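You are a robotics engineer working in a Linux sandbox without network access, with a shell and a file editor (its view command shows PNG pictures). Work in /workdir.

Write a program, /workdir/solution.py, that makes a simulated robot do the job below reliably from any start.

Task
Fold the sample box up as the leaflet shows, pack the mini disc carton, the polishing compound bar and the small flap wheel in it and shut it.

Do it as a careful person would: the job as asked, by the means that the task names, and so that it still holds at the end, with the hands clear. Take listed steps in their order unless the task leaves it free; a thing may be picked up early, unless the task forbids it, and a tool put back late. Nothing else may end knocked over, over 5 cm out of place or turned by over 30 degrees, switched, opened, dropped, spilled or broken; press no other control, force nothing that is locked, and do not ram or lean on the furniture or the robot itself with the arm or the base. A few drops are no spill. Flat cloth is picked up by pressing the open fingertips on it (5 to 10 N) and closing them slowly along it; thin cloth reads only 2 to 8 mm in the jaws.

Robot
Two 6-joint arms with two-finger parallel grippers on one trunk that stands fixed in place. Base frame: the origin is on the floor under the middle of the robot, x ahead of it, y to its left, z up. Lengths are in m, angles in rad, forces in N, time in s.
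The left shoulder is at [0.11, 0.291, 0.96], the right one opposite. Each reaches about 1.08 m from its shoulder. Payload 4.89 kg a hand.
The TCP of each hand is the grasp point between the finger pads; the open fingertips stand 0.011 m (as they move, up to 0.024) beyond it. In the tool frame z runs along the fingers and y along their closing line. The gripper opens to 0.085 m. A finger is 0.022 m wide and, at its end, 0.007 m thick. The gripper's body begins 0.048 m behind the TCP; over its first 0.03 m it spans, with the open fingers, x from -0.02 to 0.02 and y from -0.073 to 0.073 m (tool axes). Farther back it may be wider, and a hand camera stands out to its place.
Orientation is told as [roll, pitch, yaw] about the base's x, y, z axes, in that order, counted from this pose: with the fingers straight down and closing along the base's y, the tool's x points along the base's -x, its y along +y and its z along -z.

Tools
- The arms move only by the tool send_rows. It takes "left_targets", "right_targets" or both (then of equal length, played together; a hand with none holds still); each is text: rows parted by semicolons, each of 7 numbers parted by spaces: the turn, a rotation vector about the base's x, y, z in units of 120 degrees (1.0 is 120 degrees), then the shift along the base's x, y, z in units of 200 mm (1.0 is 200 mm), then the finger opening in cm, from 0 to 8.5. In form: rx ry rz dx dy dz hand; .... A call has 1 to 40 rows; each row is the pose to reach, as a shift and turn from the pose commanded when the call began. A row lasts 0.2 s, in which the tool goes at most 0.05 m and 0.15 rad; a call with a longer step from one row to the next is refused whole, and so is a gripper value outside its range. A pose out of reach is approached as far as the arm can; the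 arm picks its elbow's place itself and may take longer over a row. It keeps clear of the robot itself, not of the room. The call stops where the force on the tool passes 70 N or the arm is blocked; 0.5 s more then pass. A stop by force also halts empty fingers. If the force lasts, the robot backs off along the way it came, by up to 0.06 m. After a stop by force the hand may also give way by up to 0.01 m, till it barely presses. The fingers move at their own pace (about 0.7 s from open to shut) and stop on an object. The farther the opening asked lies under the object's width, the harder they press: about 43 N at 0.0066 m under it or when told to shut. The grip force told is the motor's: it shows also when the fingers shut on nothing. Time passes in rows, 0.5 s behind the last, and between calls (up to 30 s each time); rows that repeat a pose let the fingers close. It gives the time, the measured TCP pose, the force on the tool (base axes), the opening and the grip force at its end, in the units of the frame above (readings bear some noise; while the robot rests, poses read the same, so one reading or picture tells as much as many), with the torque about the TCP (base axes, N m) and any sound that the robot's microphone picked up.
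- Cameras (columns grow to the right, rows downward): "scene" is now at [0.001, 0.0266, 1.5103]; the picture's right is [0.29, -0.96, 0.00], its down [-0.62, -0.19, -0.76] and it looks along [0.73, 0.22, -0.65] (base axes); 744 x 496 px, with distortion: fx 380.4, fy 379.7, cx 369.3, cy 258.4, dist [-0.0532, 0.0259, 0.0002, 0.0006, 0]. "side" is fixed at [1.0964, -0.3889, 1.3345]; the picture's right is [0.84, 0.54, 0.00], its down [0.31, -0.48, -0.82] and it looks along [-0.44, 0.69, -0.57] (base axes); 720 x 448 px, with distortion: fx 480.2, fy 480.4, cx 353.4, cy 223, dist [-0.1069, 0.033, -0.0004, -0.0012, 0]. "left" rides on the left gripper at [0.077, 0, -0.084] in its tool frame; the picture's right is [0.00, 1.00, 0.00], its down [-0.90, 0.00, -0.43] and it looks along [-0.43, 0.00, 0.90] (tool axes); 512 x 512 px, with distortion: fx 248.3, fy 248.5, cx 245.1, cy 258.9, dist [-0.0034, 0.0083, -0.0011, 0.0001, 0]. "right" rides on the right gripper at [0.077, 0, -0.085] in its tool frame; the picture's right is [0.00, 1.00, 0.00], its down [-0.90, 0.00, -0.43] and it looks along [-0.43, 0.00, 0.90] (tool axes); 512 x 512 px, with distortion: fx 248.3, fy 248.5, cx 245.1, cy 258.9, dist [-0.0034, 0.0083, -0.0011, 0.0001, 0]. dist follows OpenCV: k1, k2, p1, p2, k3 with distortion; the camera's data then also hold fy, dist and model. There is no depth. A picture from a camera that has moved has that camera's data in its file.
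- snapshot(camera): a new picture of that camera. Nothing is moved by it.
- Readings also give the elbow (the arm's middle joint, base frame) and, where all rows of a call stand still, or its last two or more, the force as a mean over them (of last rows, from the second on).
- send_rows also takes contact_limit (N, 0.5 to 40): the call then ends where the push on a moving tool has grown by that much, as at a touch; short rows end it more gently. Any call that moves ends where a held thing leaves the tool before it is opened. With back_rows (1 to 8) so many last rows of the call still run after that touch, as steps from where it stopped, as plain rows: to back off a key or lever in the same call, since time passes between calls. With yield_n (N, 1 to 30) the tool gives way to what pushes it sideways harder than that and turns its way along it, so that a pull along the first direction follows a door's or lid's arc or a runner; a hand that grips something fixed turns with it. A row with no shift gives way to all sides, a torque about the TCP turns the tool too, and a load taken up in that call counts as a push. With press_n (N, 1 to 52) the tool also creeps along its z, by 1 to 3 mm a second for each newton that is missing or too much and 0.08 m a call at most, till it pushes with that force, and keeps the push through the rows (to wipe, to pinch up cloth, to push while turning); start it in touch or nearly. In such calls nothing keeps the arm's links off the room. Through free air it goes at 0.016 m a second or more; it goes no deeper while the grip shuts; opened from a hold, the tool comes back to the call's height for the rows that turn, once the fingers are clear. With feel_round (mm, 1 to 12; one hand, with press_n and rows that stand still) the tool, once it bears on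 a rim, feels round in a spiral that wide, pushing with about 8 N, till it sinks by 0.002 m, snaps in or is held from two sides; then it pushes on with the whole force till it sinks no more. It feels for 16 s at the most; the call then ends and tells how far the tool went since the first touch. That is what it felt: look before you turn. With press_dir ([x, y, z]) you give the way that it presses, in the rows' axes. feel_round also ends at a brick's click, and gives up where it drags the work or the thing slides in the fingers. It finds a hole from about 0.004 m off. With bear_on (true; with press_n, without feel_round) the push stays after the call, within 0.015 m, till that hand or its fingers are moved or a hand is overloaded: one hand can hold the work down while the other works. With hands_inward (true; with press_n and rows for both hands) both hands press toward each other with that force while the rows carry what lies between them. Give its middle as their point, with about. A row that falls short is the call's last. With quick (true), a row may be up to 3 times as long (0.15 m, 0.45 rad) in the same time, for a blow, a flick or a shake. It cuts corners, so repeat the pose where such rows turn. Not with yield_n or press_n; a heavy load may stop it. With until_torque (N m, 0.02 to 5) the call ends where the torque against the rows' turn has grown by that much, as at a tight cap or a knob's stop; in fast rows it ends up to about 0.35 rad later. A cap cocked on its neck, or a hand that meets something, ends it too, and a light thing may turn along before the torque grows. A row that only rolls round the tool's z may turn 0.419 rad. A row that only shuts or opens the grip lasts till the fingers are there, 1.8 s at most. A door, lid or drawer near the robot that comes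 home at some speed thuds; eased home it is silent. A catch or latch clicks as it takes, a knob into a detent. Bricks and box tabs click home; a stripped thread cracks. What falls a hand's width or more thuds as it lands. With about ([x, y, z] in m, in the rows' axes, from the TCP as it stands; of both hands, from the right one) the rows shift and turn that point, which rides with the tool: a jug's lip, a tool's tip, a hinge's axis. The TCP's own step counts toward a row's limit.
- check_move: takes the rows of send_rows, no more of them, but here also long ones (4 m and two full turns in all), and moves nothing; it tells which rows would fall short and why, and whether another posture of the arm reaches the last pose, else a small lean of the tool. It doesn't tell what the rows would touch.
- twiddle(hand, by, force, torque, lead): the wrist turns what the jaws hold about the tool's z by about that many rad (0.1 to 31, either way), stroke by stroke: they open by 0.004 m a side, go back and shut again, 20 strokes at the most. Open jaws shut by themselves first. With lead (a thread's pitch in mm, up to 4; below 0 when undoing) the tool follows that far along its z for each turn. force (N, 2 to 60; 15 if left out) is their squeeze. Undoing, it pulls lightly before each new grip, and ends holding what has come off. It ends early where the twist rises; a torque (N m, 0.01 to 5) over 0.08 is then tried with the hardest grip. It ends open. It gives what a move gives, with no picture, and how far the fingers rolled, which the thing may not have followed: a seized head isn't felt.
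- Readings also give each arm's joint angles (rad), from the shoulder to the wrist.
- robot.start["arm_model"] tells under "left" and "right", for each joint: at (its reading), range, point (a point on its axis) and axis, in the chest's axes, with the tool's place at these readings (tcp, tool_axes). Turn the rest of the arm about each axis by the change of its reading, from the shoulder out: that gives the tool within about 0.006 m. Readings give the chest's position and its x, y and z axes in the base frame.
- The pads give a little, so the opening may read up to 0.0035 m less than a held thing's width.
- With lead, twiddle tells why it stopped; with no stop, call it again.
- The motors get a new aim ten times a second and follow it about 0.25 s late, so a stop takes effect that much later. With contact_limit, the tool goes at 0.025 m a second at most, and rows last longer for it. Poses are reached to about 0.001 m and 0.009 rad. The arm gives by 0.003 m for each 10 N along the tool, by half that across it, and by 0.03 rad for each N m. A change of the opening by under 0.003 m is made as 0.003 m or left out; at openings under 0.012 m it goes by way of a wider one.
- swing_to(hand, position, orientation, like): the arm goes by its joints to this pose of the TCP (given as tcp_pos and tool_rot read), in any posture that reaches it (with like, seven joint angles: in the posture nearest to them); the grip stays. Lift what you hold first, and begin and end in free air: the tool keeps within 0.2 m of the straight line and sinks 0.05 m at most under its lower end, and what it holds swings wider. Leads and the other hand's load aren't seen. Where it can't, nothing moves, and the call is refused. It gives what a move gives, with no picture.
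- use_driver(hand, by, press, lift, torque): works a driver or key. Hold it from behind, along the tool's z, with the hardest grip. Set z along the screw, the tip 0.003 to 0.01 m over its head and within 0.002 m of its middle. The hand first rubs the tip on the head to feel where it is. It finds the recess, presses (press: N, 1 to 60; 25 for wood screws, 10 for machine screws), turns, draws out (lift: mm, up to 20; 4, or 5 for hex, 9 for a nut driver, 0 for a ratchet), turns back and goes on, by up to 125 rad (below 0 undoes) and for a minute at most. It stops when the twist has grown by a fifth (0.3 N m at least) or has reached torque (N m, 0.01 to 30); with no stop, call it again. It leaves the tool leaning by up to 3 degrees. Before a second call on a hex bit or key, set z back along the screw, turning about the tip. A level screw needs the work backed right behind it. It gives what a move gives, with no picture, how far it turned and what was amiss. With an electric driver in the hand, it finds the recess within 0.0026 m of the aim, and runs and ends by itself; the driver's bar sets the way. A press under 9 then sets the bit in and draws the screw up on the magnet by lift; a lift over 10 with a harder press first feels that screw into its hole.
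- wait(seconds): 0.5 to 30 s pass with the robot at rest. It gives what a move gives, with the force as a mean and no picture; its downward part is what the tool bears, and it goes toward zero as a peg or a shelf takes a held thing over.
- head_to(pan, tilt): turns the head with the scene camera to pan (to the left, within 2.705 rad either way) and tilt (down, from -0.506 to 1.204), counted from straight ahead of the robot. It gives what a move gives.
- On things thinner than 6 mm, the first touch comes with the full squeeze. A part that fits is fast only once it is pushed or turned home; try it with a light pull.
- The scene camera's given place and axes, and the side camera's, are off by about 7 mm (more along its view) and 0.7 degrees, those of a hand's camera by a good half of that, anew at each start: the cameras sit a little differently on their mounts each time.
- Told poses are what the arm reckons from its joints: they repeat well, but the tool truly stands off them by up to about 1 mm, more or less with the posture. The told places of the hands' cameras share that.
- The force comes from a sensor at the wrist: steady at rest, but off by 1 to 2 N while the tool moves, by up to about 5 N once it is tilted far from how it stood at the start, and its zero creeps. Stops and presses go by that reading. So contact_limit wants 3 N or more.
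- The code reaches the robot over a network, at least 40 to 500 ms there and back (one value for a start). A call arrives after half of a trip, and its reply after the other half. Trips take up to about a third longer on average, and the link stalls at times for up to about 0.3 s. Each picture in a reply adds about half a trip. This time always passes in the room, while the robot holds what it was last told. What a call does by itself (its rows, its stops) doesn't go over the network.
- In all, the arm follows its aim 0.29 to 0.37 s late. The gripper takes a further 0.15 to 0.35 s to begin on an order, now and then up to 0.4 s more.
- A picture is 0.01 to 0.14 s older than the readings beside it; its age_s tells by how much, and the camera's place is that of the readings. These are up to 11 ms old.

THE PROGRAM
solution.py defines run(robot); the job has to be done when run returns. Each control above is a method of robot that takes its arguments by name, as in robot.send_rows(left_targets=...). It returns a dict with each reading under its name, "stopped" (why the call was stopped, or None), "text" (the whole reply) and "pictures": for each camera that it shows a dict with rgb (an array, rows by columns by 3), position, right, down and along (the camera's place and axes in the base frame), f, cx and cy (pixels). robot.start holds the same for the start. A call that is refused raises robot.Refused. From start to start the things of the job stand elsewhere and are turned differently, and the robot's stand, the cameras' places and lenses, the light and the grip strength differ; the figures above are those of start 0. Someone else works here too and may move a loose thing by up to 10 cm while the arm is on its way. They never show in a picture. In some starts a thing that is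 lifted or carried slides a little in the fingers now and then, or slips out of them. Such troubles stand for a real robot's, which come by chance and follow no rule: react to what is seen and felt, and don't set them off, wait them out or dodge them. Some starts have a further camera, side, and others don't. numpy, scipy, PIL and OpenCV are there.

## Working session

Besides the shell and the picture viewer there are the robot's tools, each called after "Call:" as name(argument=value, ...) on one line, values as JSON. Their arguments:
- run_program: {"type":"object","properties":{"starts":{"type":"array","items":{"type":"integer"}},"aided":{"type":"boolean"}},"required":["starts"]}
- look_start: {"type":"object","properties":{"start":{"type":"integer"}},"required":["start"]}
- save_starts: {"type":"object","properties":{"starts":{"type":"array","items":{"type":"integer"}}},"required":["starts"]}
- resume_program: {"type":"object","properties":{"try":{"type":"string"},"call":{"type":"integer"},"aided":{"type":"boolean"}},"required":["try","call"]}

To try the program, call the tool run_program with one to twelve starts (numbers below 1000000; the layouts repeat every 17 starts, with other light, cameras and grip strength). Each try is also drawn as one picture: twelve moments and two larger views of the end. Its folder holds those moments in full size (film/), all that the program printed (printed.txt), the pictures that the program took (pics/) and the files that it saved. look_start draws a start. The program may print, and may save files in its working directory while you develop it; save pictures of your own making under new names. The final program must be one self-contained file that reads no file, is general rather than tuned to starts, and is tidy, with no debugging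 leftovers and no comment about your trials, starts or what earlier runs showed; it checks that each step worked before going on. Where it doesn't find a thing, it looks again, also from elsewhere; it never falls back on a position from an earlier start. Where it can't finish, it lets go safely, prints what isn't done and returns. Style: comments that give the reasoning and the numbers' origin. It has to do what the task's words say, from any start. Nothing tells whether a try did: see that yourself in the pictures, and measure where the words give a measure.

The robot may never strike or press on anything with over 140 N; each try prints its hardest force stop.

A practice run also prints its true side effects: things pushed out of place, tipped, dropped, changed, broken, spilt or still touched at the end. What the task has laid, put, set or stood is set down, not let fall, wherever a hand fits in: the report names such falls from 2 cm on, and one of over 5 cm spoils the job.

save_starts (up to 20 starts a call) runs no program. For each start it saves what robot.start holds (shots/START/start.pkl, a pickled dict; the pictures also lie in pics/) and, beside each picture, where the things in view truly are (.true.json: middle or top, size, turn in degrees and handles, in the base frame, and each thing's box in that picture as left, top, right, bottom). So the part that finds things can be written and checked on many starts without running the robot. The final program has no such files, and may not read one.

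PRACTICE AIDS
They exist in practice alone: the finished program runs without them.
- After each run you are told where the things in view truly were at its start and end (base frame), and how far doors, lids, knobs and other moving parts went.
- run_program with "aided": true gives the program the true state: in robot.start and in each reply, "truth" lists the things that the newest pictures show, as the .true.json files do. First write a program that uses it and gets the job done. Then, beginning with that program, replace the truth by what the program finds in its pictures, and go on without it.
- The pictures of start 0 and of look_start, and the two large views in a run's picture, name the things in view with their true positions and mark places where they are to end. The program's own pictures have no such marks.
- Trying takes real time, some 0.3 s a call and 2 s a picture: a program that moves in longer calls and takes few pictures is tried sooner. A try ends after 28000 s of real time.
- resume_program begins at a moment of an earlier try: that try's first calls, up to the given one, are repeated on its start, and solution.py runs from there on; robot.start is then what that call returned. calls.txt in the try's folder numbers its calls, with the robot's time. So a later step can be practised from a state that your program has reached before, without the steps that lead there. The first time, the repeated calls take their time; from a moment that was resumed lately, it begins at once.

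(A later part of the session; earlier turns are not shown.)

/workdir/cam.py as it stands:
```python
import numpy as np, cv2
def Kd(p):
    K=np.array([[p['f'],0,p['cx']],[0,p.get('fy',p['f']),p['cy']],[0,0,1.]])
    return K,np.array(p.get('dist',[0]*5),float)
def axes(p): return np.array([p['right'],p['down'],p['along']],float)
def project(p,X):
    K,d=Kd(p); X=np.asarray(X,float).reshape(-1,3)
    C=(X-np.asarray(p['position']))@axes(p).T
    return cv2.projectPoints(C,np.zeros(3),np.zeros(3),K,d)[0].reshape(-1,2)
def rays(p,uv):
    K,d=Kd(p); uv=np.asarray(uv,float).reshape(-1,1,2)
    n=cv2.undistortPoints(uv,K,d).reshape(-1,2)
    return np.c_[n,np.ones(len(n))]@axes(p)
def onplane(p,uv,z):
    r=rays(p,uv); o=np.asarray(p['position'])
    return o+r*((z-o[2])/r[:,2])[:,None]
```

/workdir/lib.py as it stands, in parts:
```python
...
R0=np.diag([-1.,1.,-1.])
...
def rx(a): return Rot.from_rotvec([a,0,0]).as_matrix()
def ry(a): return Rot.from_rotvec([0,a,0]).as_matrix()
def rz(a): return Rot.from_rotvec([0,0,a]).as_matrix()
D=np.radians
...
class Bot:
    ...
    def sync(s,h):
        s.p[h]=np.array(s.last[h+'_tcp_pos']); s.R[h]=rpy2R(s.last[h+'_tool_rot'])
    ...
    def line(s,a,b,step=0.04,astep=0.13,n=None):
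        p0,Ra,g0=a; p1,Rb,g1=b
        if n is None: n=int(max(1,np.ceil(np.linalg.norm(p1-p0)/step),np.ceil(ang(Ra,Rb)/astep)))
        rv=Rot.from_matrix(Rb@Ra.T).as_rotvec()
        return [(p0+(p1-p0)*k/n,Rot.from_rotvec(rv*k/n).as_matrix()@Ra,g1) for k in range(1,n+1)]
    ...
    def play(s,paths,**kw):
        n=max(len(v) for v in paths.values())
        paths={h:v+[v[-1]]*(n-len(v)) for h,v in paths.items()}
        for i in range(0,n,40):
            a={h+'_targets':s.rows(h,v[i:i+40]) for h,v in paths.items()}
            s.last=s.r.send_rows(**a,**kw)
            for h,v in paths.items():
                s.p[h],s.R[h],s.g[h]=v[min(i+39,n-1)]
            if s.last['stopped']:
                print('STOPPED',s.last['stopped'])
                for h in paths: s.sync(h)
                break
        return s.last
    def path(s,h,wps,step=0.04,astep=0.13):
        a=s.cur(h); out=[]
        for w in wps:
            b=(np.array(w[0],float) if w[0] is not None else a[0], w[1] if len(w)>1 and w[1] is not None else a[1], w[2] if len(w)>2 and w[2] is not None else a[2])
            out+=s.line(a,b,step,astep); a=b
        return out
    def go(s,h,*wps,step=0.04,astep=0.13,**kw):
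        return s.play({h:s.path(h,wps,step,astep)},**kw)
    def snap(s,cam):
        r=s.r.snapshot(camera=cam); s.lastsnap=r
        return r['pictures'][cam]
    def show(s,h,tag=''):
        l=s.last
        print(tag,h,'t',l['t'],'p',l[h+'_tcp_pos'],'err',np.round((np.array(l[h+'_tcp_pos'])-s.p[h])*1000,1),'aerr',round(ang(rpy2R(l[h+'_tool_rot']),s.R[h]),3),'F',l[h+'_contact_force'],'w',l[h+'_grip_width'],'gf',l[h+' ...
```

View /workdir/v/a.png

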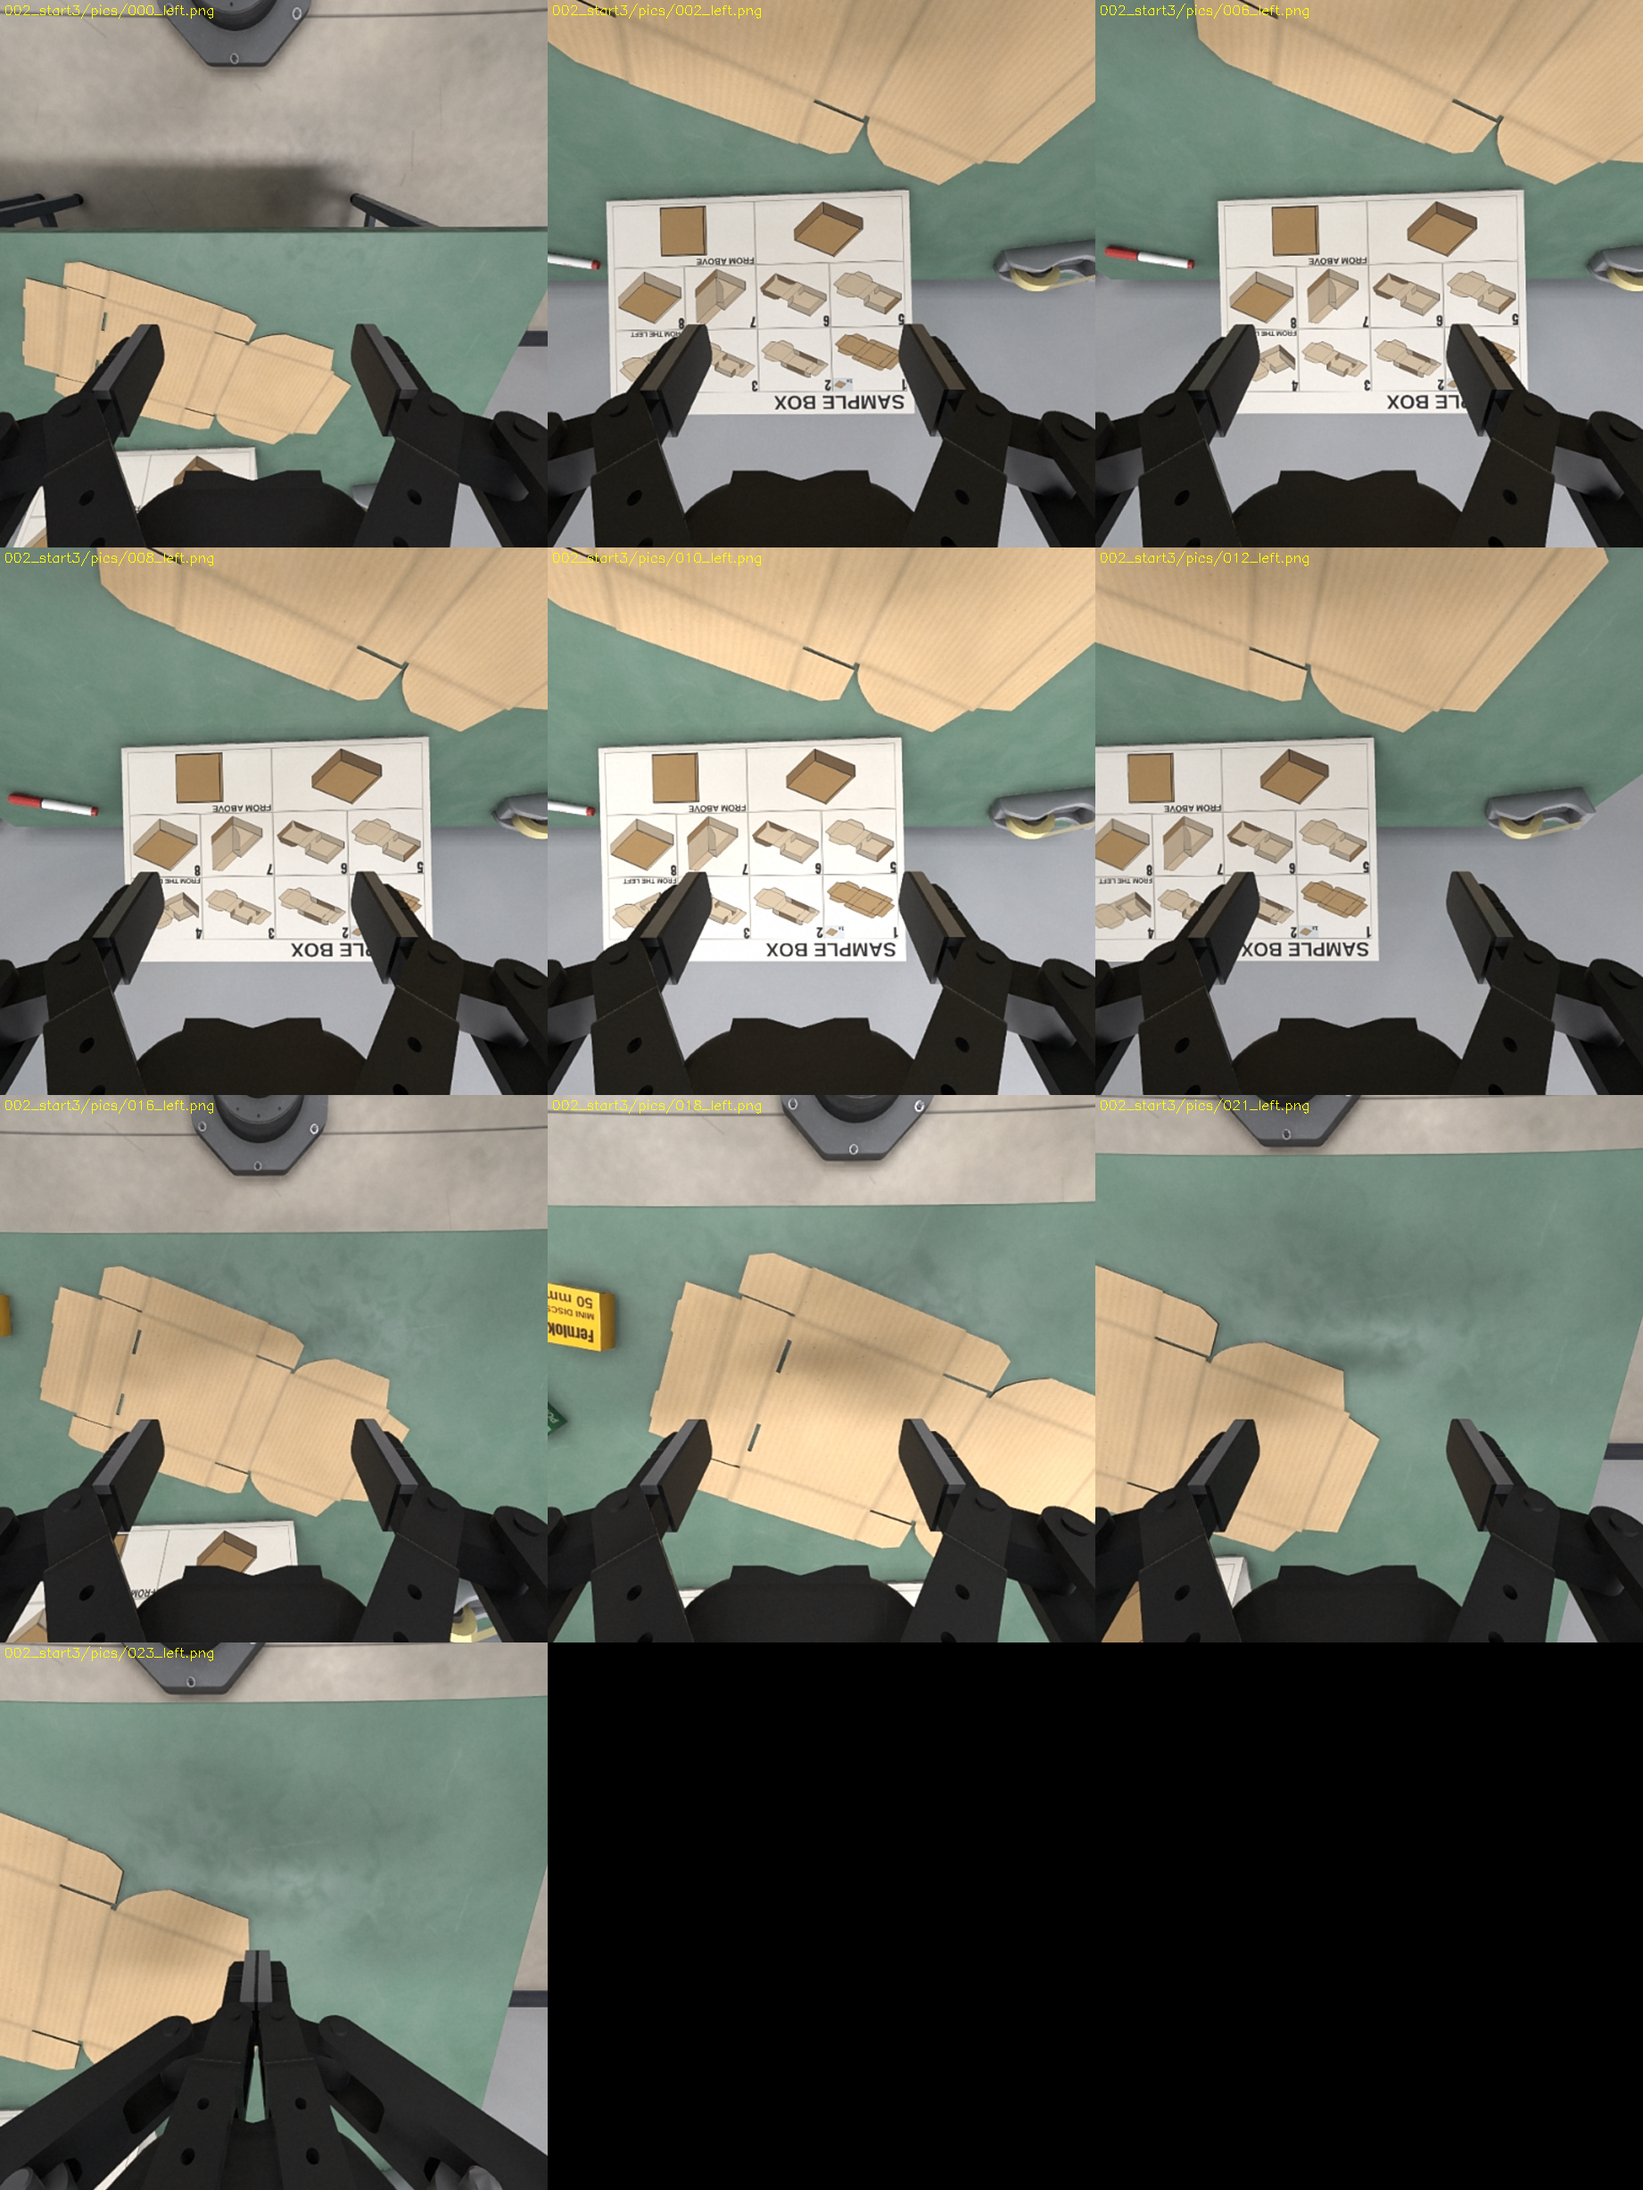

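View /workdir/runs/002_start3/film.png

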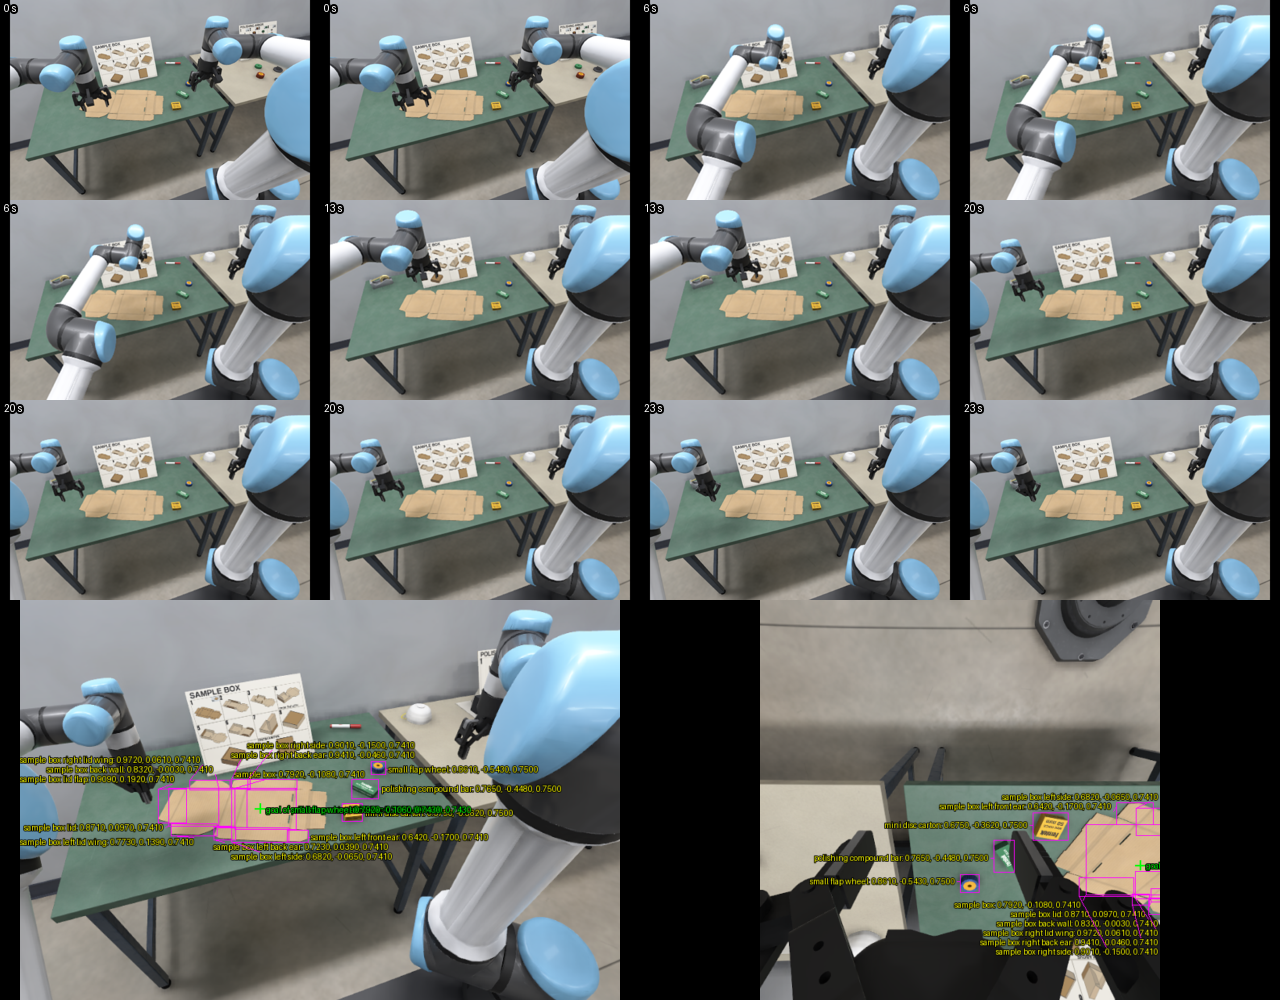

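```bash
cd /workdir; python3 - <<'EOF'
import re
s=open('lib.py').read()
s=s.replace("""            if s.last['stopped']:
""","""            short=[k for k in s.last if 'out of reach' in k]
            if short:
                print('SHORT',short[0][:10],s.last[short[0]])
                for h in paths: s.sync(h)
                break
            if s.last['stopped']:
""")
open('lib.py','w').write(s)
EOF
cat > solution.py <<'EOF'
import sys; sys.path.insert(0,'/workdir')
from lib import *
def run(robot):
    b=Bot(robot)
    R=ry(-D(50))@R0
    for y in (-0.27,-0.17,-0.07):
        b.go('right',((0.95,y,0.97),R,0.085),((1.03,y,0.955),R,0.085)); b.show('right'); b.snap('right')
    b.go('right',((0.8,-0.1,1.0),R0))
    for y in (-0.25,-0.1,0.05):
        b.go('right',((0.80,y-0.0,0.9),ry(D(25))@R0 if y<-0.2 else R0)); b.show('right'); b.snap('right')
EOF
```

```text
(no output)
```

Call:
run_program(starts=[3])

```text
start 3: the program ran to its end; ended at 17 s after 13 calls; force stops 0; side effects: none; picture: runs/003_start3/film.png
truly, at the start (base frame, m): sample box middle [0.792, -0.108, 0.741], turned -21.0 degrees; mini disc carton middle [0.675, -0.362, 0.75], turned -101.0 degrees; sample box inside top [0.792, -0.106, 0.743], turned -21.0 degrees; polishing compound bar middle [0.765, -0.448, 0.75], turned -146.0 degrees; small flap wheel middle [0.861, -0.543, 0.75], turned 119.0 degrees; sample box left back ear middle [0.723, 0.039, 0.741], turned to 0.0 degrees (shut 90.0, open 0.0); sample box left side middle [0.682, -0.065, 0.741], turned to 0.0 degrees (shut 90.0, open 0.0); sample box left lid wing middle [0.773, 0.139, 0.741], turned to 0.0 degrees (shut 90.0, open 0.0); sample box left front ear middle [0.642, -0.17,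 0.741], turned to -0.0 degrees (shut 90.0, open 0.0); sample box back wall middle [0.832, -0.003, 0.741], turned to -0.0 degrees (shut 90.0, open 0.0); sample box inner wall middle [0.73, -0.266, 0.741], turned to -0.0 degrees (shut 90.0, open 0.0); sample box lid middle [0.871, 0.097, 0.741], turned to 0.0 degrees (shut 90.0, open 0.0); sample box wall top middle [0.74, -0.239, 0.741], turned to -0.0 degrees (shut 90.0, open 0.0); sample box front wall middle [0.751, -0.212, 0.741], turned to -0.0 degrees (shut 90.0, open 0.0)
truly, at the end (base frame, m): sample box middle [0.792, -0.108, 0.741], turned -21.0 degrees; mini disc carton middle [0.675, -0.362, 0.75], turned -101.0 degrees; sample box inside top [0.792, -0.106, 0.743], turned -21.0 degrees; polishing compound bar middle [0.765, -0.448, 0.75], turned -146.0 degrees; small flap wheel middle [0.861, -0.543, 0.75], turned 119.0 degrees; sample box back wall middle [0.832, -0.003, 0.741], turned to -0.0 degrees (shut 90.0, open 0.0); sample box left back ear middle [0.723, 0.039, 0.741], turned to 0.0 degrees (shut 90.0, open 0.0); sample box lid middle [0.871, 0.097, 0.741], turned to 0.0 degrees (shut 90.0, open 0.0); sample box left lid wing middle [0.773, 0.139, 0.741], turned to 0.0 degrees (shut 90.0, open 0.0); sample box left side middle [0.682, -0.065, 0.741], turned to 0.0 degrees (shut 90.0, open 0.0); sample box right back ear middle [0.941, -0.046, 0.741], turned to 0.0 degrees (shut 90.0, open 0.0); sample box right lid wing middle [0.972, 0.061, 0.741], turned to 0.0 degrees (shut 90.0, open 0.0); sample box lid flap middle [0.909, 0.192, 0.741], turned to 0.0 degrees (shut 90.0, open 0.0); sample box right side middle [0.901, -0.15, 0.741], turned to 0.0 degrees (shut 90.0, open 0.0); sample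 box front wall middle [0.751, -0.212, 0.741], turned to -0.0 degrees (shut 90.0, open 0.0); sample box left front ear middle [0.642, -0.17, 0.741], turned to -0.0 degrees (shut 90.0, open 0.0)
truly, parts that move: sample box left back ear turns from 90 (shut) to 0 (open) degrees: 0 at the start, 0 to 0 on the way, 0 at the end; sample box left side turns from 90 (shut) to 0 (open) degrees: 0 at the start, 0 to 0 on the way, 0 at the end; sample box left lid wing turns from 90 (shut) to 0 (open) degrees: 0 at the start, 0 to 0 on the way, 0 at the end; sample box left front ear turns from 90 (shut) to 0 (open) degrees: -0 at the start, -0 to -0 on the way, -0 at the end; sample box back wall turns from 90 (shut) to 0 (open) degrees: -0 at the start, -0 to -0 on the way, -0 at the end; sample box inner wall turns from 90 (shut) to 0 (open) degrees: -0 at the start, -0 to -0 on the way, -0 at the end; sample box lid turns from 90 (shut) to 0 (open) degrees: 0 at the start, 0 to 0 on the way, 0 at the end; sample box wall top turns from 90 (shut) to 0 (open) degrees: -0 at the start, -0 to -0 on the way, -0 at the end
 right t 3.8 p [1.0294, -0.2698, 0.955] err [-0.6  0.2  0. ] aerr 0.003 F [1.4, 1.4, -1.1] w 0.0851 gf 0.1 None
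 right t 6.3 p [1.0293, -0.1702, 0.9548] err [-0.7 -0.2 -0.2] aerr 0.005 F [1.3, 1.1, -1.0] w 0.0851 gf 0.1 None
 right t 8.7 p [1.0292, -0.0704, 0.955] err [-0.8 -0.4  0. ] aerr 0.005 F [1.3, 0.9, -0.8] w 0.0851 gf 0.2 None
 right t 13.2 p [0.8, -0.2501, 0.8998] err [ 0.  -0.1 -0.2] aerr 0.003 F [-1.2, -0.3, 0.9] w 0.0851 gf 0.0 None
 right t 15.0 p [0.8, -0.1004, 0.8999] err [ 0.  -0.4 -0.1] aerr 0.008 F [0.3, -0.4, 0.6] w 0.0851 gf 0.1 None
 right t 17.1 p [0.7992, 0.05, 0.9004] err [-0.8 -0.   0.4] aerr 0.005 F [-0.1, -0.3, 0.3] w 0.0851 gf 0.1 None
```

```bash
cd /workdir; ls runs/003_start3/pics/*right.png; python3 - <<'EOF'
import cv2,glob,numpy as np
f=sorted(glob.glob('runs/003_start3/pics/*right.png'))
ims=[cv2.resize(cv2.rotate(cv2.imread(x),cv2.ROTATE_180)[130:400,20:500],None,fx=2.6,fy=2.6,interpolation=cv2.INTER_CUBIC) for x in (f[3],f[1])]
cv2.imwrite('v/a.png',np.vstack(ims))
EOF
```

```text
runs/003_start3/pics/000_right.png
runs/003_start3/pics/002_right.png
runs/003_start3/pics/005_right.png
runs/003_start3/pics/007_right.png
runs/003_start3/pics/011_right.png
runs/003_start3/pics/013_right.png
runs/003_start3/pics/016_right.png
```

View /workdir/v/a.png

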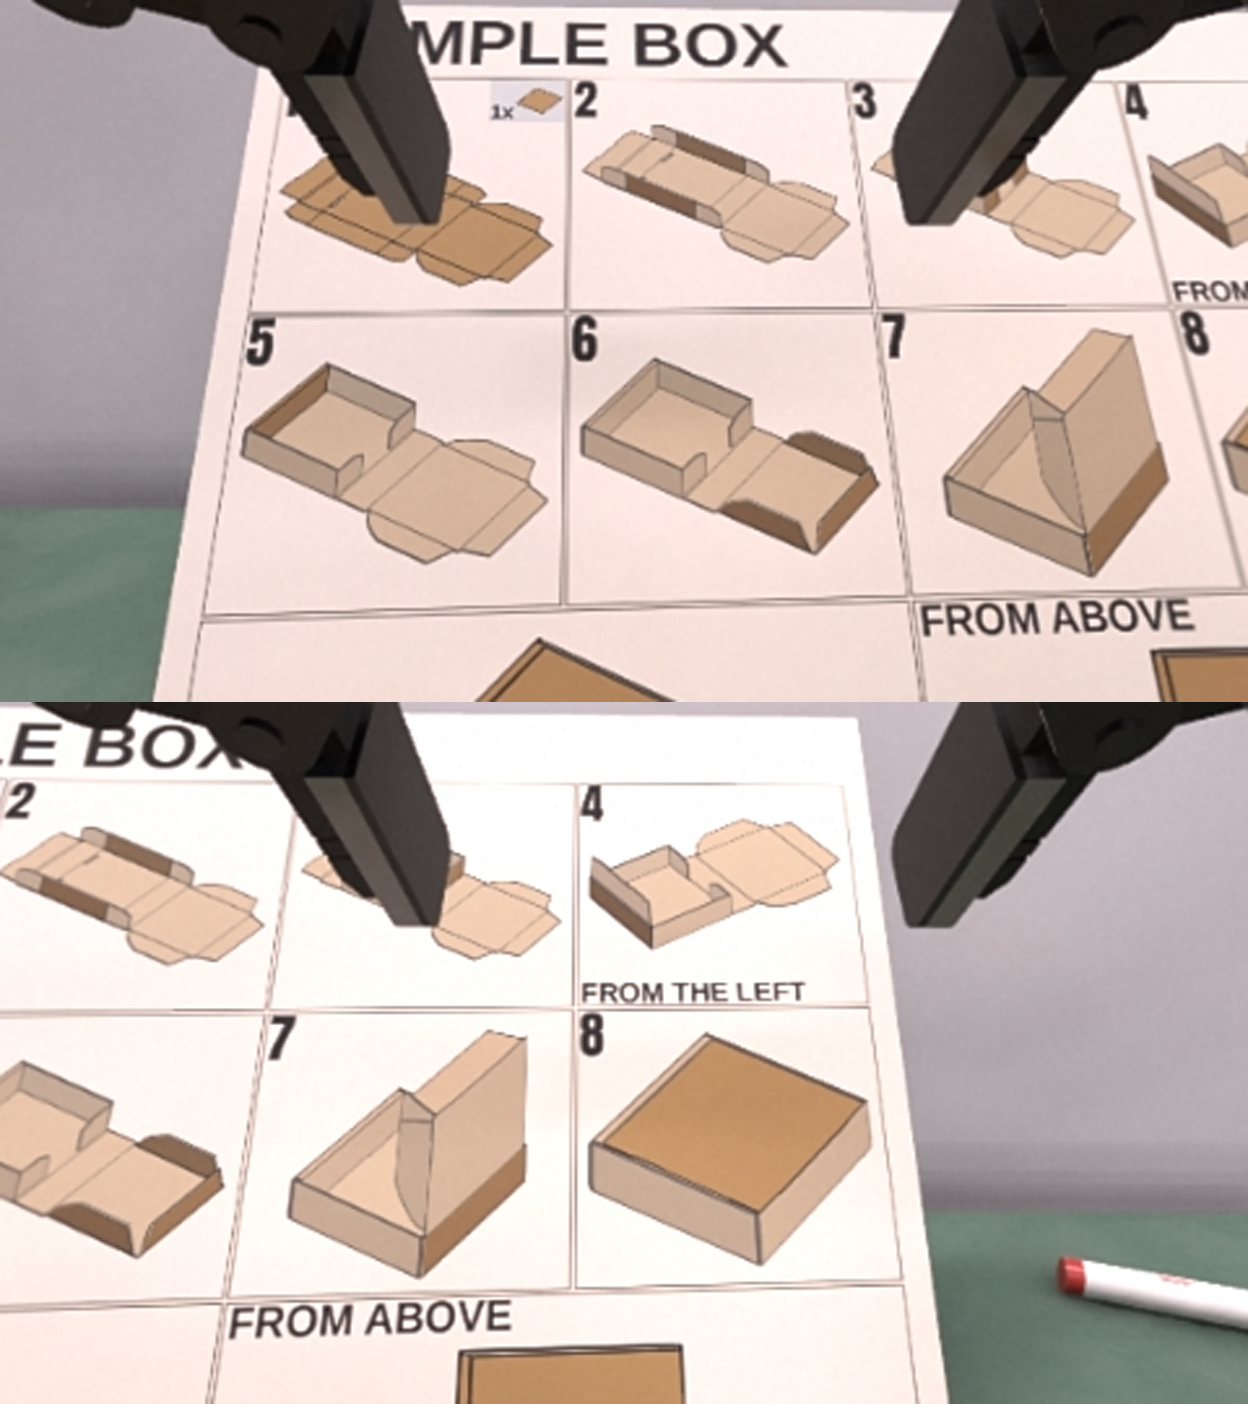

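```bash
cd /workdir; cat > dev.py <<'EOF'
import json,cv2,numpy as np,glob
from cam import *
def load(f):
    p=json.load(open(f.replace('.png','.json'))); p['rgb']=cv2.imread(f)[:,:,::-1]; return p
def rectify(p,c,yaw,z,x0,x1,y0,y1,res):
    X,Y=np.meshgrid(np.arange(x0,x1,res),np.arange(y0,y1,res),indexing='ij')
    cs,sn=np.cos(yaw),np.sin(yaw)
    P=np.stack([c[0]+cs*X-sn*Y,c[1]+sn*X+cs*Y,np.full_like(X,z)],-1)
    uv=project(p,P).reshape(*X.shape,2).astype(np.float32)
    return cv2.remap(np.ascontiguousarray(p['rgb'][:,:,::-1]),uv[...,0],uv[...,1],cv2.INTER_CUBIC)
EOF
python3 - <<'EOF'
from dev import *
ims=[]
for f in ['runs/002_start3/pics/018_left.png','runs/003_start3/pics/016_right.png']:
    im=rectify(load(f),(0.792,-0.108),np.radians(-21),0.7427,-0.16,0.16,-0.22,0.36,0.0004)
    for y in range(-200,360,20):
        u=int((y+220)/0.4); cv2.line(im,(u,0),(u,8),(0,0,255)); cv2.putText(im,str(y),(u-12,20),0,0.35,(0,0,255)); cv2.line(im,(u,395),(u,405),(0,0,255))
    for x in range(-140,160,20):
        v=int((x+160)/0.4); cv2.line(im,(0,v),(8,v),(0,0,255)); cv2.putText(im,str(x),(10,v+4),0,0.35,(0,0,255))
    ims.append(im)
cv2.imwrite('v/a.png',np.vstack(ims))
EOF
```

```text
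(no output)
```

View /workdir/v/a.png

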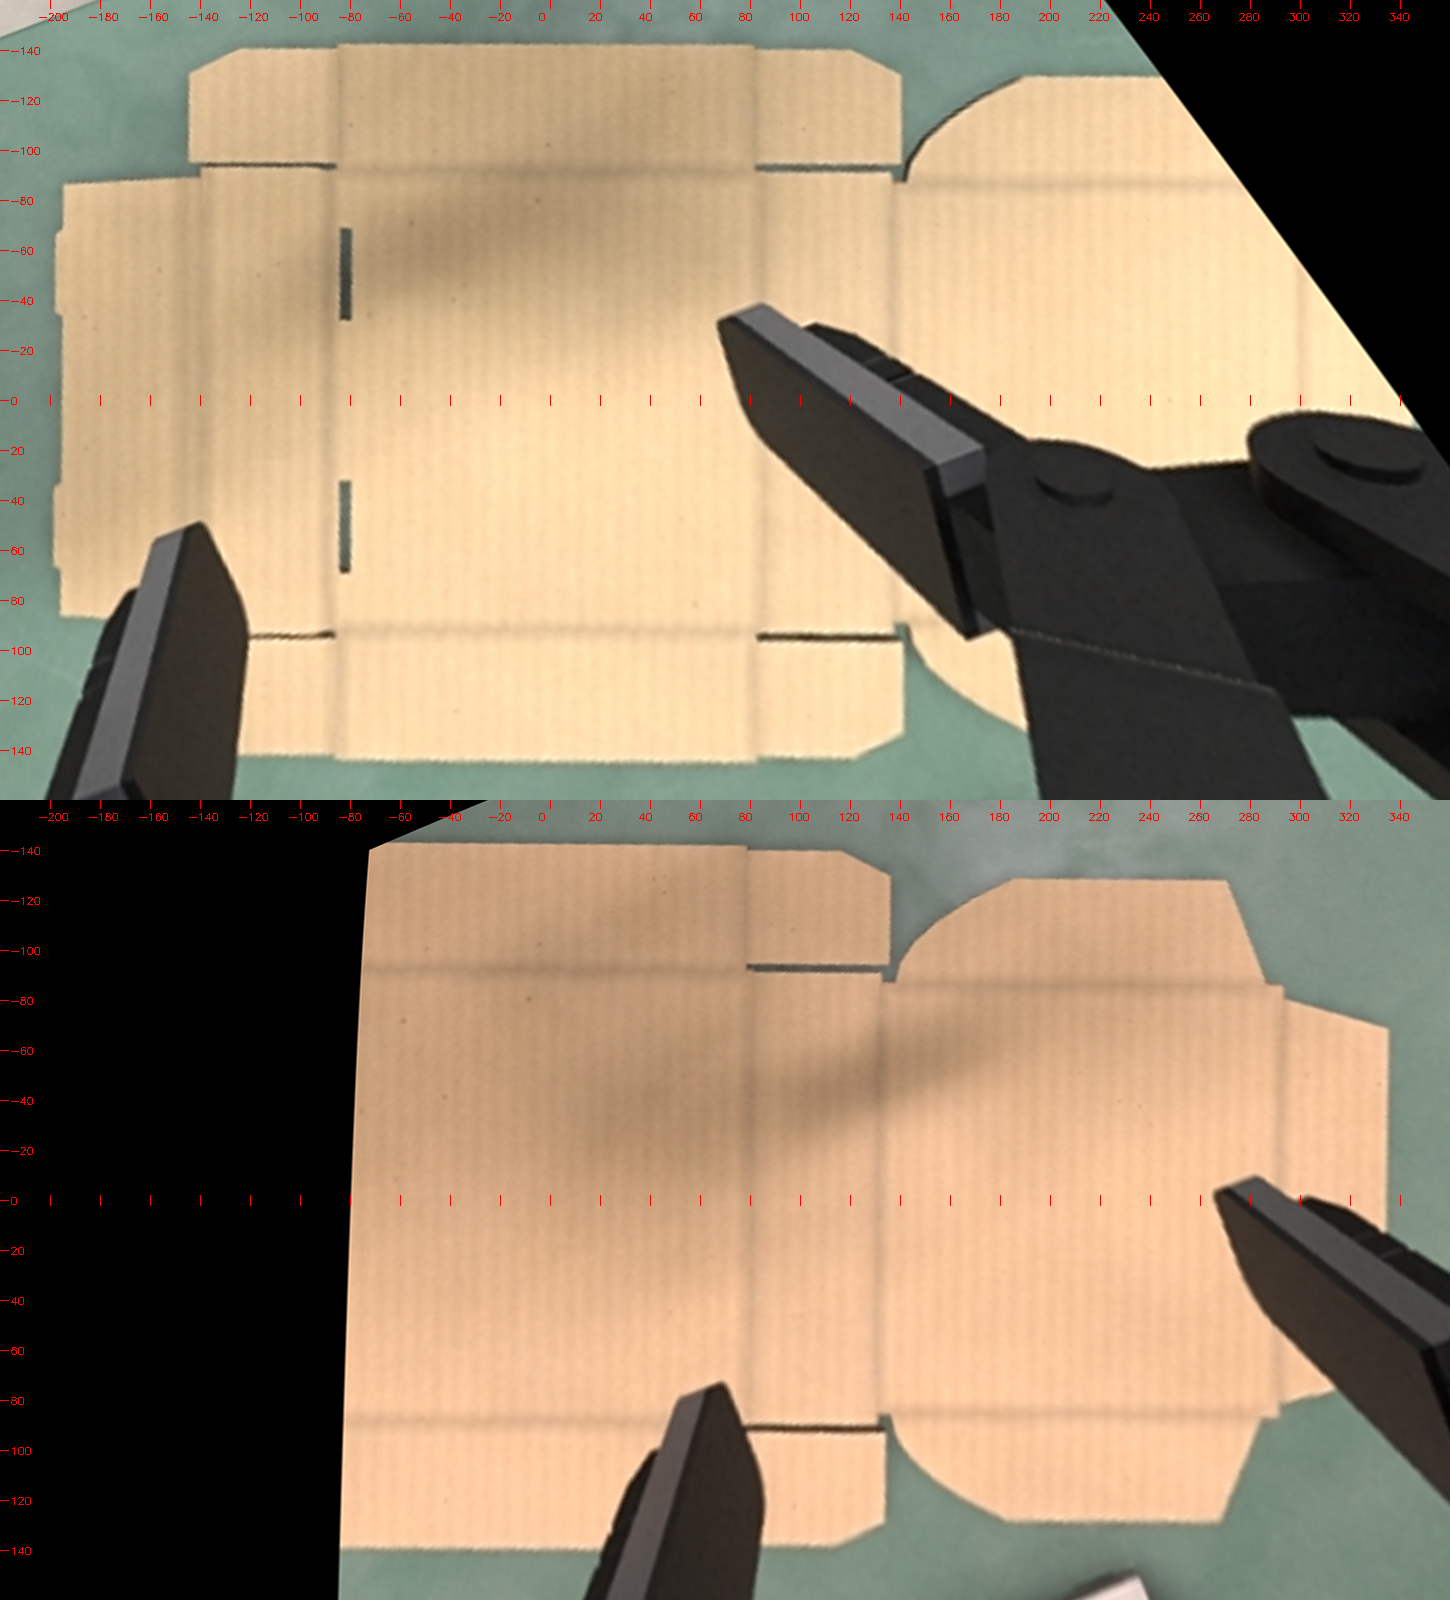

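```bash
cd /workdir; cat >> lib.py <<'EOF'

PIV={'left lid wing':(-87,219.2),'right lid wing':(87,219.2),'lid':(0,137.7),'lid flap':(0,300.5),'back wall':(0,86.5),'left side':(-91.5,0),'right side':(91.5,0),'front wall':(0,-86.5),'wall top':(0,-137.7),'inner wall':(0,-144.3),'left back ear':(-117.7,83),'right back ear':(117.7,83),'left front ear':(-117.7,-83),'right front ear':(117.7,-83)}
def truth(r): return {t['name'].replace('sample box ',''):t for t in r.get('truth',[])}
def angles(r): return {n:t['now'] for n,t in truth(r).items() if 'now' in t}
def short(r):
    T=truth(r); b=T.get('sample box',{})
    return str(b.get('centre'))+' yaw %s tilt %s '%(b.get('yaw'),b.get('tilt'))+' '.join('%s=%.0f'%(''.join(w[0] for w in n.split()) if n!='lid' else 'lid',a) for n,a in sorted(angles(r).items()) if abs(a)>0.5)
def flatpose(r):
    T=truth(r); A=[(0,0)];B=[T['sample box']['centre'][:2]]
    for n,v in PIV.items():
        if n in T and all(abs(x)<1 for x in angles(r).values()) or n in T and n in('back wall','left side','right side','front wall'):
            A.append(np.array(v)/1000);B.append(T[n]['pivot'][:2])
    A=np.array(A);B=np.array(B);a=A-A.mean(0);bb=B-B.mean(0)
    y=np.arctan2((a[:,0]*bb[:,1]-a[:,1]*bb[:,0]).sum(),(a*bb).sum())
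    c=B.mean(0)-rz(y)[:2,:2]@A.mean(0)
    return np.r_[c,0.74],y
EOF
cat > solution.py <<'EOF'
import sys; sys.path.insert(0,'/workdir')
from lib import *
TIP=0.024
def run(robot):
    b=Bot(robot)
    c,yaw=flatpose(robot.start); B=rz(yaw); print(c,np.degrees(yaw), len(robot.start['truth']))
    W=lambda x,y,z: c+B@np.array([x,y,z])/1000
    def tip(x,y,z,R,g=0.0): return (W(x,y,z)-R[:,2]*TIP,R,g)
    # holder
    Rh=B@rx(D(25))@R0
    b.go('right',tip(30,-50,150,Rh),tip(30,-50,12,Rh))
    b.go('right',tip(30,-50,-5,Rh),contact_limit=5,step=0.002); b.show('right')
    r=robot.send_rows(right_targets='0 0 0 0 0 0 0;'*9+'0 0 0 0 0 0 0',press_n=8,bear_on=True,press_dir=[0,0,-1]); print(r['text'])
    b.last=r; b.sync('right')
    R=B@R0
    b.go('left',tip(-155,30,150,R),tip(-155,30,8,R)); b.show('left')
    b.go('left',tip(-155,30,-5,R),contact_limit=3,step=0.001); b.show('left')
    z0=(b.last['left_tcp_pos'][2]-TIP-0.74)*1000; print('z0',z0)
    for z in (z0+.5,z0+1,z0+1.5):
        b.go('left',tip(-155,30,z,R)); b.show('left')
    b.snap('left'); b.snap('side')
    for x in range(-154,-146,1):
        b.go('left',tip(x,30,z0+1,R)); b.show('left',x); print(short(b.last))
EOF
```

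```text
(no output)
```

Call:
run_program(starts=[13], aided=true)

```text
start 13: the program ran to its end; ended at 26 s after 18 calls; force stops 0; side effects: sample box is still touched; sample box left side is still touched; picture: runs/004_start13/film.png
truly, at the start (base frame, m): sample box middle [0.73, -0.069, 0.741], turned -3.0 degrees; mini disc carton middle [0.683, -0.404, 0.75], turned 58.0 degrees; sample box inside top [0.73, -0.067, 0.743], turned -3.0 degrees; polishing compound bar middle [0.845, -0.463, 0.75], turned -105.0 degrees; small flap wheel middle [0.89, -0.325, 0.75], turned -159.0 degrees; sample box left back ear middle [0.619, 0.048, 0.741], turned to 0.0 degrees (shut 90.0, open 0.0); sample box left lid wing middle [0.635, 0.159, 0.741], turned to 0.0 degrees (shut 90.0, open 0.0); sample box back wall middle [0.736, 0.043, 0.741], turned to -0.0 degrees (shut 90.0, open 0.0); sample box lid middle [0.741, 0.15, 0.741], turned to 0.0 degrees (shut 90.0, open 0.0); sample box left side middle [0.613, -0.063, 0.741], turned to 0.0 degrees (shut 90.0, open 0.0); sample box right back ear middle [0.853, 0.037, 0.741], turned to 0.0 degrees (shut 90.0, open 0.0); sample box lid flap middle [0.747, 0.252, 0.741], turned to 0.0 degrees (shut 90.0, open 0.0); sample box right lid wing middle [0.848, 0.148, 0.741], turned to 0.0 degrees (shut 90.0, open 0.0); sample box left front ear middle [0.608, -0.176, 0.741], turned to -0.0 degrees (shut 90.0, open 0.0); sample box right side middle [0.847, -0.075, 0.741], turned to 0.0 degrees (shut 90.0, open 0.0); sample box front wall middle [0.725, -0.181, 0.741], turned to -0.0 degrees (shut 90.0, open 0.0)
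truly, at the end (base frame, m): sample box middle [0.733, -0.07, 0.741], turned -3.0 degrees; mini disc carton middle [0.683, -0.404, 0.75], turned 58.0 degrees; sample box inside top [0.734, -0.068, 0.743], turned -3.0 degrees; polishing compound bar middle [0.845, -0.463, 0.75], turned -105.0 degrees; small flap wheel middle [0.89, -0.325, 0.75], turned -159.0 degrees; sample box left side middle [0.616, -0.063, 0.741], turned to -0.0 degrees (shut 90.0, open 0.0); sample box front wall middle [0.727, -0.182, 0.742], turned to 0.0 degrees (shut 90.0, open 0.0); sample box wall top middle [0.725, -0.211, 0.742], turned to -0.0 degrees (shut 90.0, open 0.0); sample box left back ear middle [0.623, 0.049, 0.742], turned to 0.0 degrees (shut 90.0, open 0.0); sample box right front ear middle [0.843, -0.189, 0.742], turned to 0.0 degrees (shut 90.0, open 0.0); sample box right side middle [0.85, -0.077, 0.742], turned to 0.0 degrees (shut 90.0, open 0.0); sample box inner wall middle [0.723, -0.239, 0.742], turned to -0.0 degrees (shut 90.0, open 0.0); sample box left front ear middle [0.61, -0.175, 0.742], turned to 0.0 degrees (shut 90.0, open 0.0); sample box back wall middle [0.74, 0.042, 0.741], turned to -0.0 degrees (shut 90.0, open 0.0); sample box right back ear middle [0.857, 0.035, 0.742], turned to 0.0 degrees (shut 90.0, open 0.0); sample box left lid wing middle [0.64, 0.159, 0.741], turned to 0.0 degrees (shut 90.0, open 0.0)
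truly, parts that move: sample box left back ear turns from 90 (shut) to 0 (open) degrees: 0 at the start, 0 to 0 on the way, 0 at the end; sample box left lid wing turns from 90 (shut) to 0 (open) degrees: 0 at the start, 0 to 0 on the way, 0 at the end; sample box back wall turns from 90 (shut) to 0 (open) degrees: -0 at the start, -0 to -0 on the way, -0 at the end; sample box lid turns from 90 (shut) to 0 (open) degrees: 0 at the start, 0 to 0 on the way, 0 at the end; sample box left side turns from 90 (shut) to 0 (open) degrees: 0 at the start, 0 to 0 on the way, -0 at the end; sample box right back ear turns from 90 (shut) to 0 (open) degrees: 0 at the start, 0 to 0 on the way, 0 at the end; sample box lid flap turns from 90 (shut) to 0 (open) degrees: 0 at the start, 0 to 0 on the way, 0 at the end; sample box right lid wing turns from 90 (shut) to 0 (open) degrees: 0 at the start, 0 to 0 on the way, 0 at the end
, 0.02]
right_grip_width: 0.0
right_gripper_force: 14.7
right_joint angles: [0.075, 0.838, 0.0, 1.473, 2.367, 1.138, 0.136]
right_elbow: [0.375, -0.3891, 1.244]
right joints allow a turn about the tool's z of: [2.793, -3.142]
chest position: [-0.0002, -0.0, 0.9602]
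chest axes: [[1.0, 0.0, 0.0002], [0.0, 1.0, 0.0], [-0.0002, 0.0, 1.0]]
head pan, tilt: [-0.319, 0.789]
 left t 11.3 p [0.5766, -0.0319, 0.7728] err [-0.5 -0.5  0.8] aerr 0.004 F [-0.4, -0.2, 0.7] w 0.0 gf 18.3 None
STOPPED stopped in row 12 (left hand): the force on the tool changed by as much as was asked; the commanded pose now lies on the row's line, as far along as the tool got
 left t 14.4 p [0.5771, -0.0314, 0.7639] err [0. 0. 0.] aerr 0.0 F [-0.1, -0.1, 1.0] w 0.0 gf 18.3 stopped in row 12 (left hand): the force on the tool changed by as much as was asked; the commanded pose now lies on the row's line, as far along as the tool got
z0 -0.09999999999998899
 left t 15.4 p [0.5771, -0.0314, 0.7641] err [-0.   0.  -0.3] aerr 0.004 F [0.0, -0.1, 1.0] w 0.0 gf 18.2 None
 left t 16.4 p [0.577, -0.0314, 0.7653] err [-0.1  0.   0.4] aerr 0.004 F [0.1, 0.0, 0.5] w 0.0 gf 18.3 None
 left t 17.5 p [0.577, -0.0314, 0.7653] err [-0.1  0.  -0.1] aerr 0.004 F [0.2, -0.1, 0.5] w 0.0 gf 18.5 None
-154 left t 18.9 p [0.5776, -0.0318, 0.7657] err [-0.5 -0.3  0.8] aerr 0.004 F [0.0, 0.1, 0.7] w 0.0 gf 18.3 None
[0.73, -0.069, 0.741] yaw -3.0 tilt 0 
-153 left t 19.9 p [0.5786, -0.0322, 0.7645] err [-0.5 -0.7 -0.4] aerr 0.004 F [0.1, 0.2, 0.6] w 0.0 gf 18.8 None
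[0.73, -0.069, 0.741] yaw -3.0 tilt 0 
-152 left t 21.0 p [0.5796, -0.0316, 0.7647] err [-0.5 -0.  -0.2] aerr 0.005 F [-2.2, 0.0, 0.4] w 0.0 gf 15.1 None
[0.731, -0.069, 0.741] yaw -3.0 tilt 0 
-151 left t 22.0 p [0.5797, -0.0316, 0.7647] err [-1.4  0.  -0.2] aerr 0.006 F [-3.3, 0.8, 0.6] w 0.0 gf 15.6 None
[0.731, -0.069, 0.741] yaw -3.0 tilt 0 
-150 left t 23.0 p [0.5803, -0.0317, 0.7646] err [-1.8 -0.  -0.3] aerr 0.007 F [-5.2, 1.9, 0.9] w 0.0 gf 14.4 None
[0.732, -0.069, 0.741] yaw -3.0 tilt 0 
-149 left t 24.0 p [0.5809, -0.0316, 0.7646] err [-2.2  0.1 -0.3] aerr 0.008 F [-6.8, 2.6, 2.0] w 0.0 gf 15.3 None
[0.732, -0.069, 0.741] yaw -3.0 tilt 0 
-148 left t 25.0 p [0.5816, -0.0318, 0.7646] err [-2.5 -0.  -0.3] aerr 0.008 F [-7.0, 2.5, 2.0] w 0.0 gf 15.5 None
[0.733, -0.07, 0.741] yaw -3.0 tilt 0 
-147 left t 26.0 p [0.5823, -0.0319, 0.7646] err [-2.8 -0.1 -0.3] aerr 0.008 F [-7.5, 3.1, 1.9] w 0.0 gf 15.3 None
[0.733, -0.07, 0.741] yaw -3.0 tilt 0
```

```bash
cd /workdir; cat > solution.py <<'EOF'
import sys; sys.path.insert(0,'/workdir')
from lib import *
TIP=0.024
def run(robot):
    b=Bot(robot)
    c,yaw=flatpose(robot.start); B=rz(yaw)
    W=lambda x,y,z: c+B@np.array([x,y,z])/1000
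    def tip(x,y,z,R,g=0.0): return (W(x,y,z)-R[:,2]*TIP,R,g)
    Rh=B@rx(D(25))@R0
    b.go('right',tip(30,-50,150,Rh),tip(30,-50,12,Rh))
    b.go('right',tip(30,-50,-5,Rh),contact_limit=5,step=0.002)
    r=robot.send_rows(right_targets='0 0 0 0 0 0 0;'*9+'0 0 0 0 0 0 0',press_n=12,bear_on=True,press_dir=[0,0,-1])
    b.last=r; b.sync('right'); b.show('right'); print(short(r))
    R=B@R0
    b.go('left',tip(-160,30,150,R),tip(-160,30,8,R),tip(-158,30,0.7,R)); b.show('left')
    b.snap('side')
    def arc(a,r=49.5): return tip(-91.5-10-r*np.cos(D(a)),30,0.7+r*np.sin(D(a)),R)
    def rep(a): print(a,b.last['left_contact_force'],short(b.last),'T',b.last['t'])
    for a in (0,5,10,15,20,30,40,50,60):
        b.go('left',arc(a),step=0.003); rep(a)
    b.snap('side')
    def back(x):
        b.go('left',tip(-150,30,30,R),step=0.01); rep('back')
    back(0)
    for a in (75,90,105,120,135,150):
        h=35
        def pos(a):
            if a<=90: return tip(-91.5-10-1.4/np.sin(D(a))-h/np.tan(D(a)),30,1.4+h,R)
            return tip(-91.5-10-1.4-51.5*np.cos(D(a)),30,min(h,51.5*np.sin(D(a))-8),R)
        b.go('left',*[pos(x) for x in range(60,a+1,5)],step=0.005); rep(a)
        if a==120: b.snap('side')
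        back(0)
    b.last=robot.wait(seconds=10); rep('wait')
    b.last=robot.wait(seconds=30); rep('wait')
EOF
```

```text
(no output)
```

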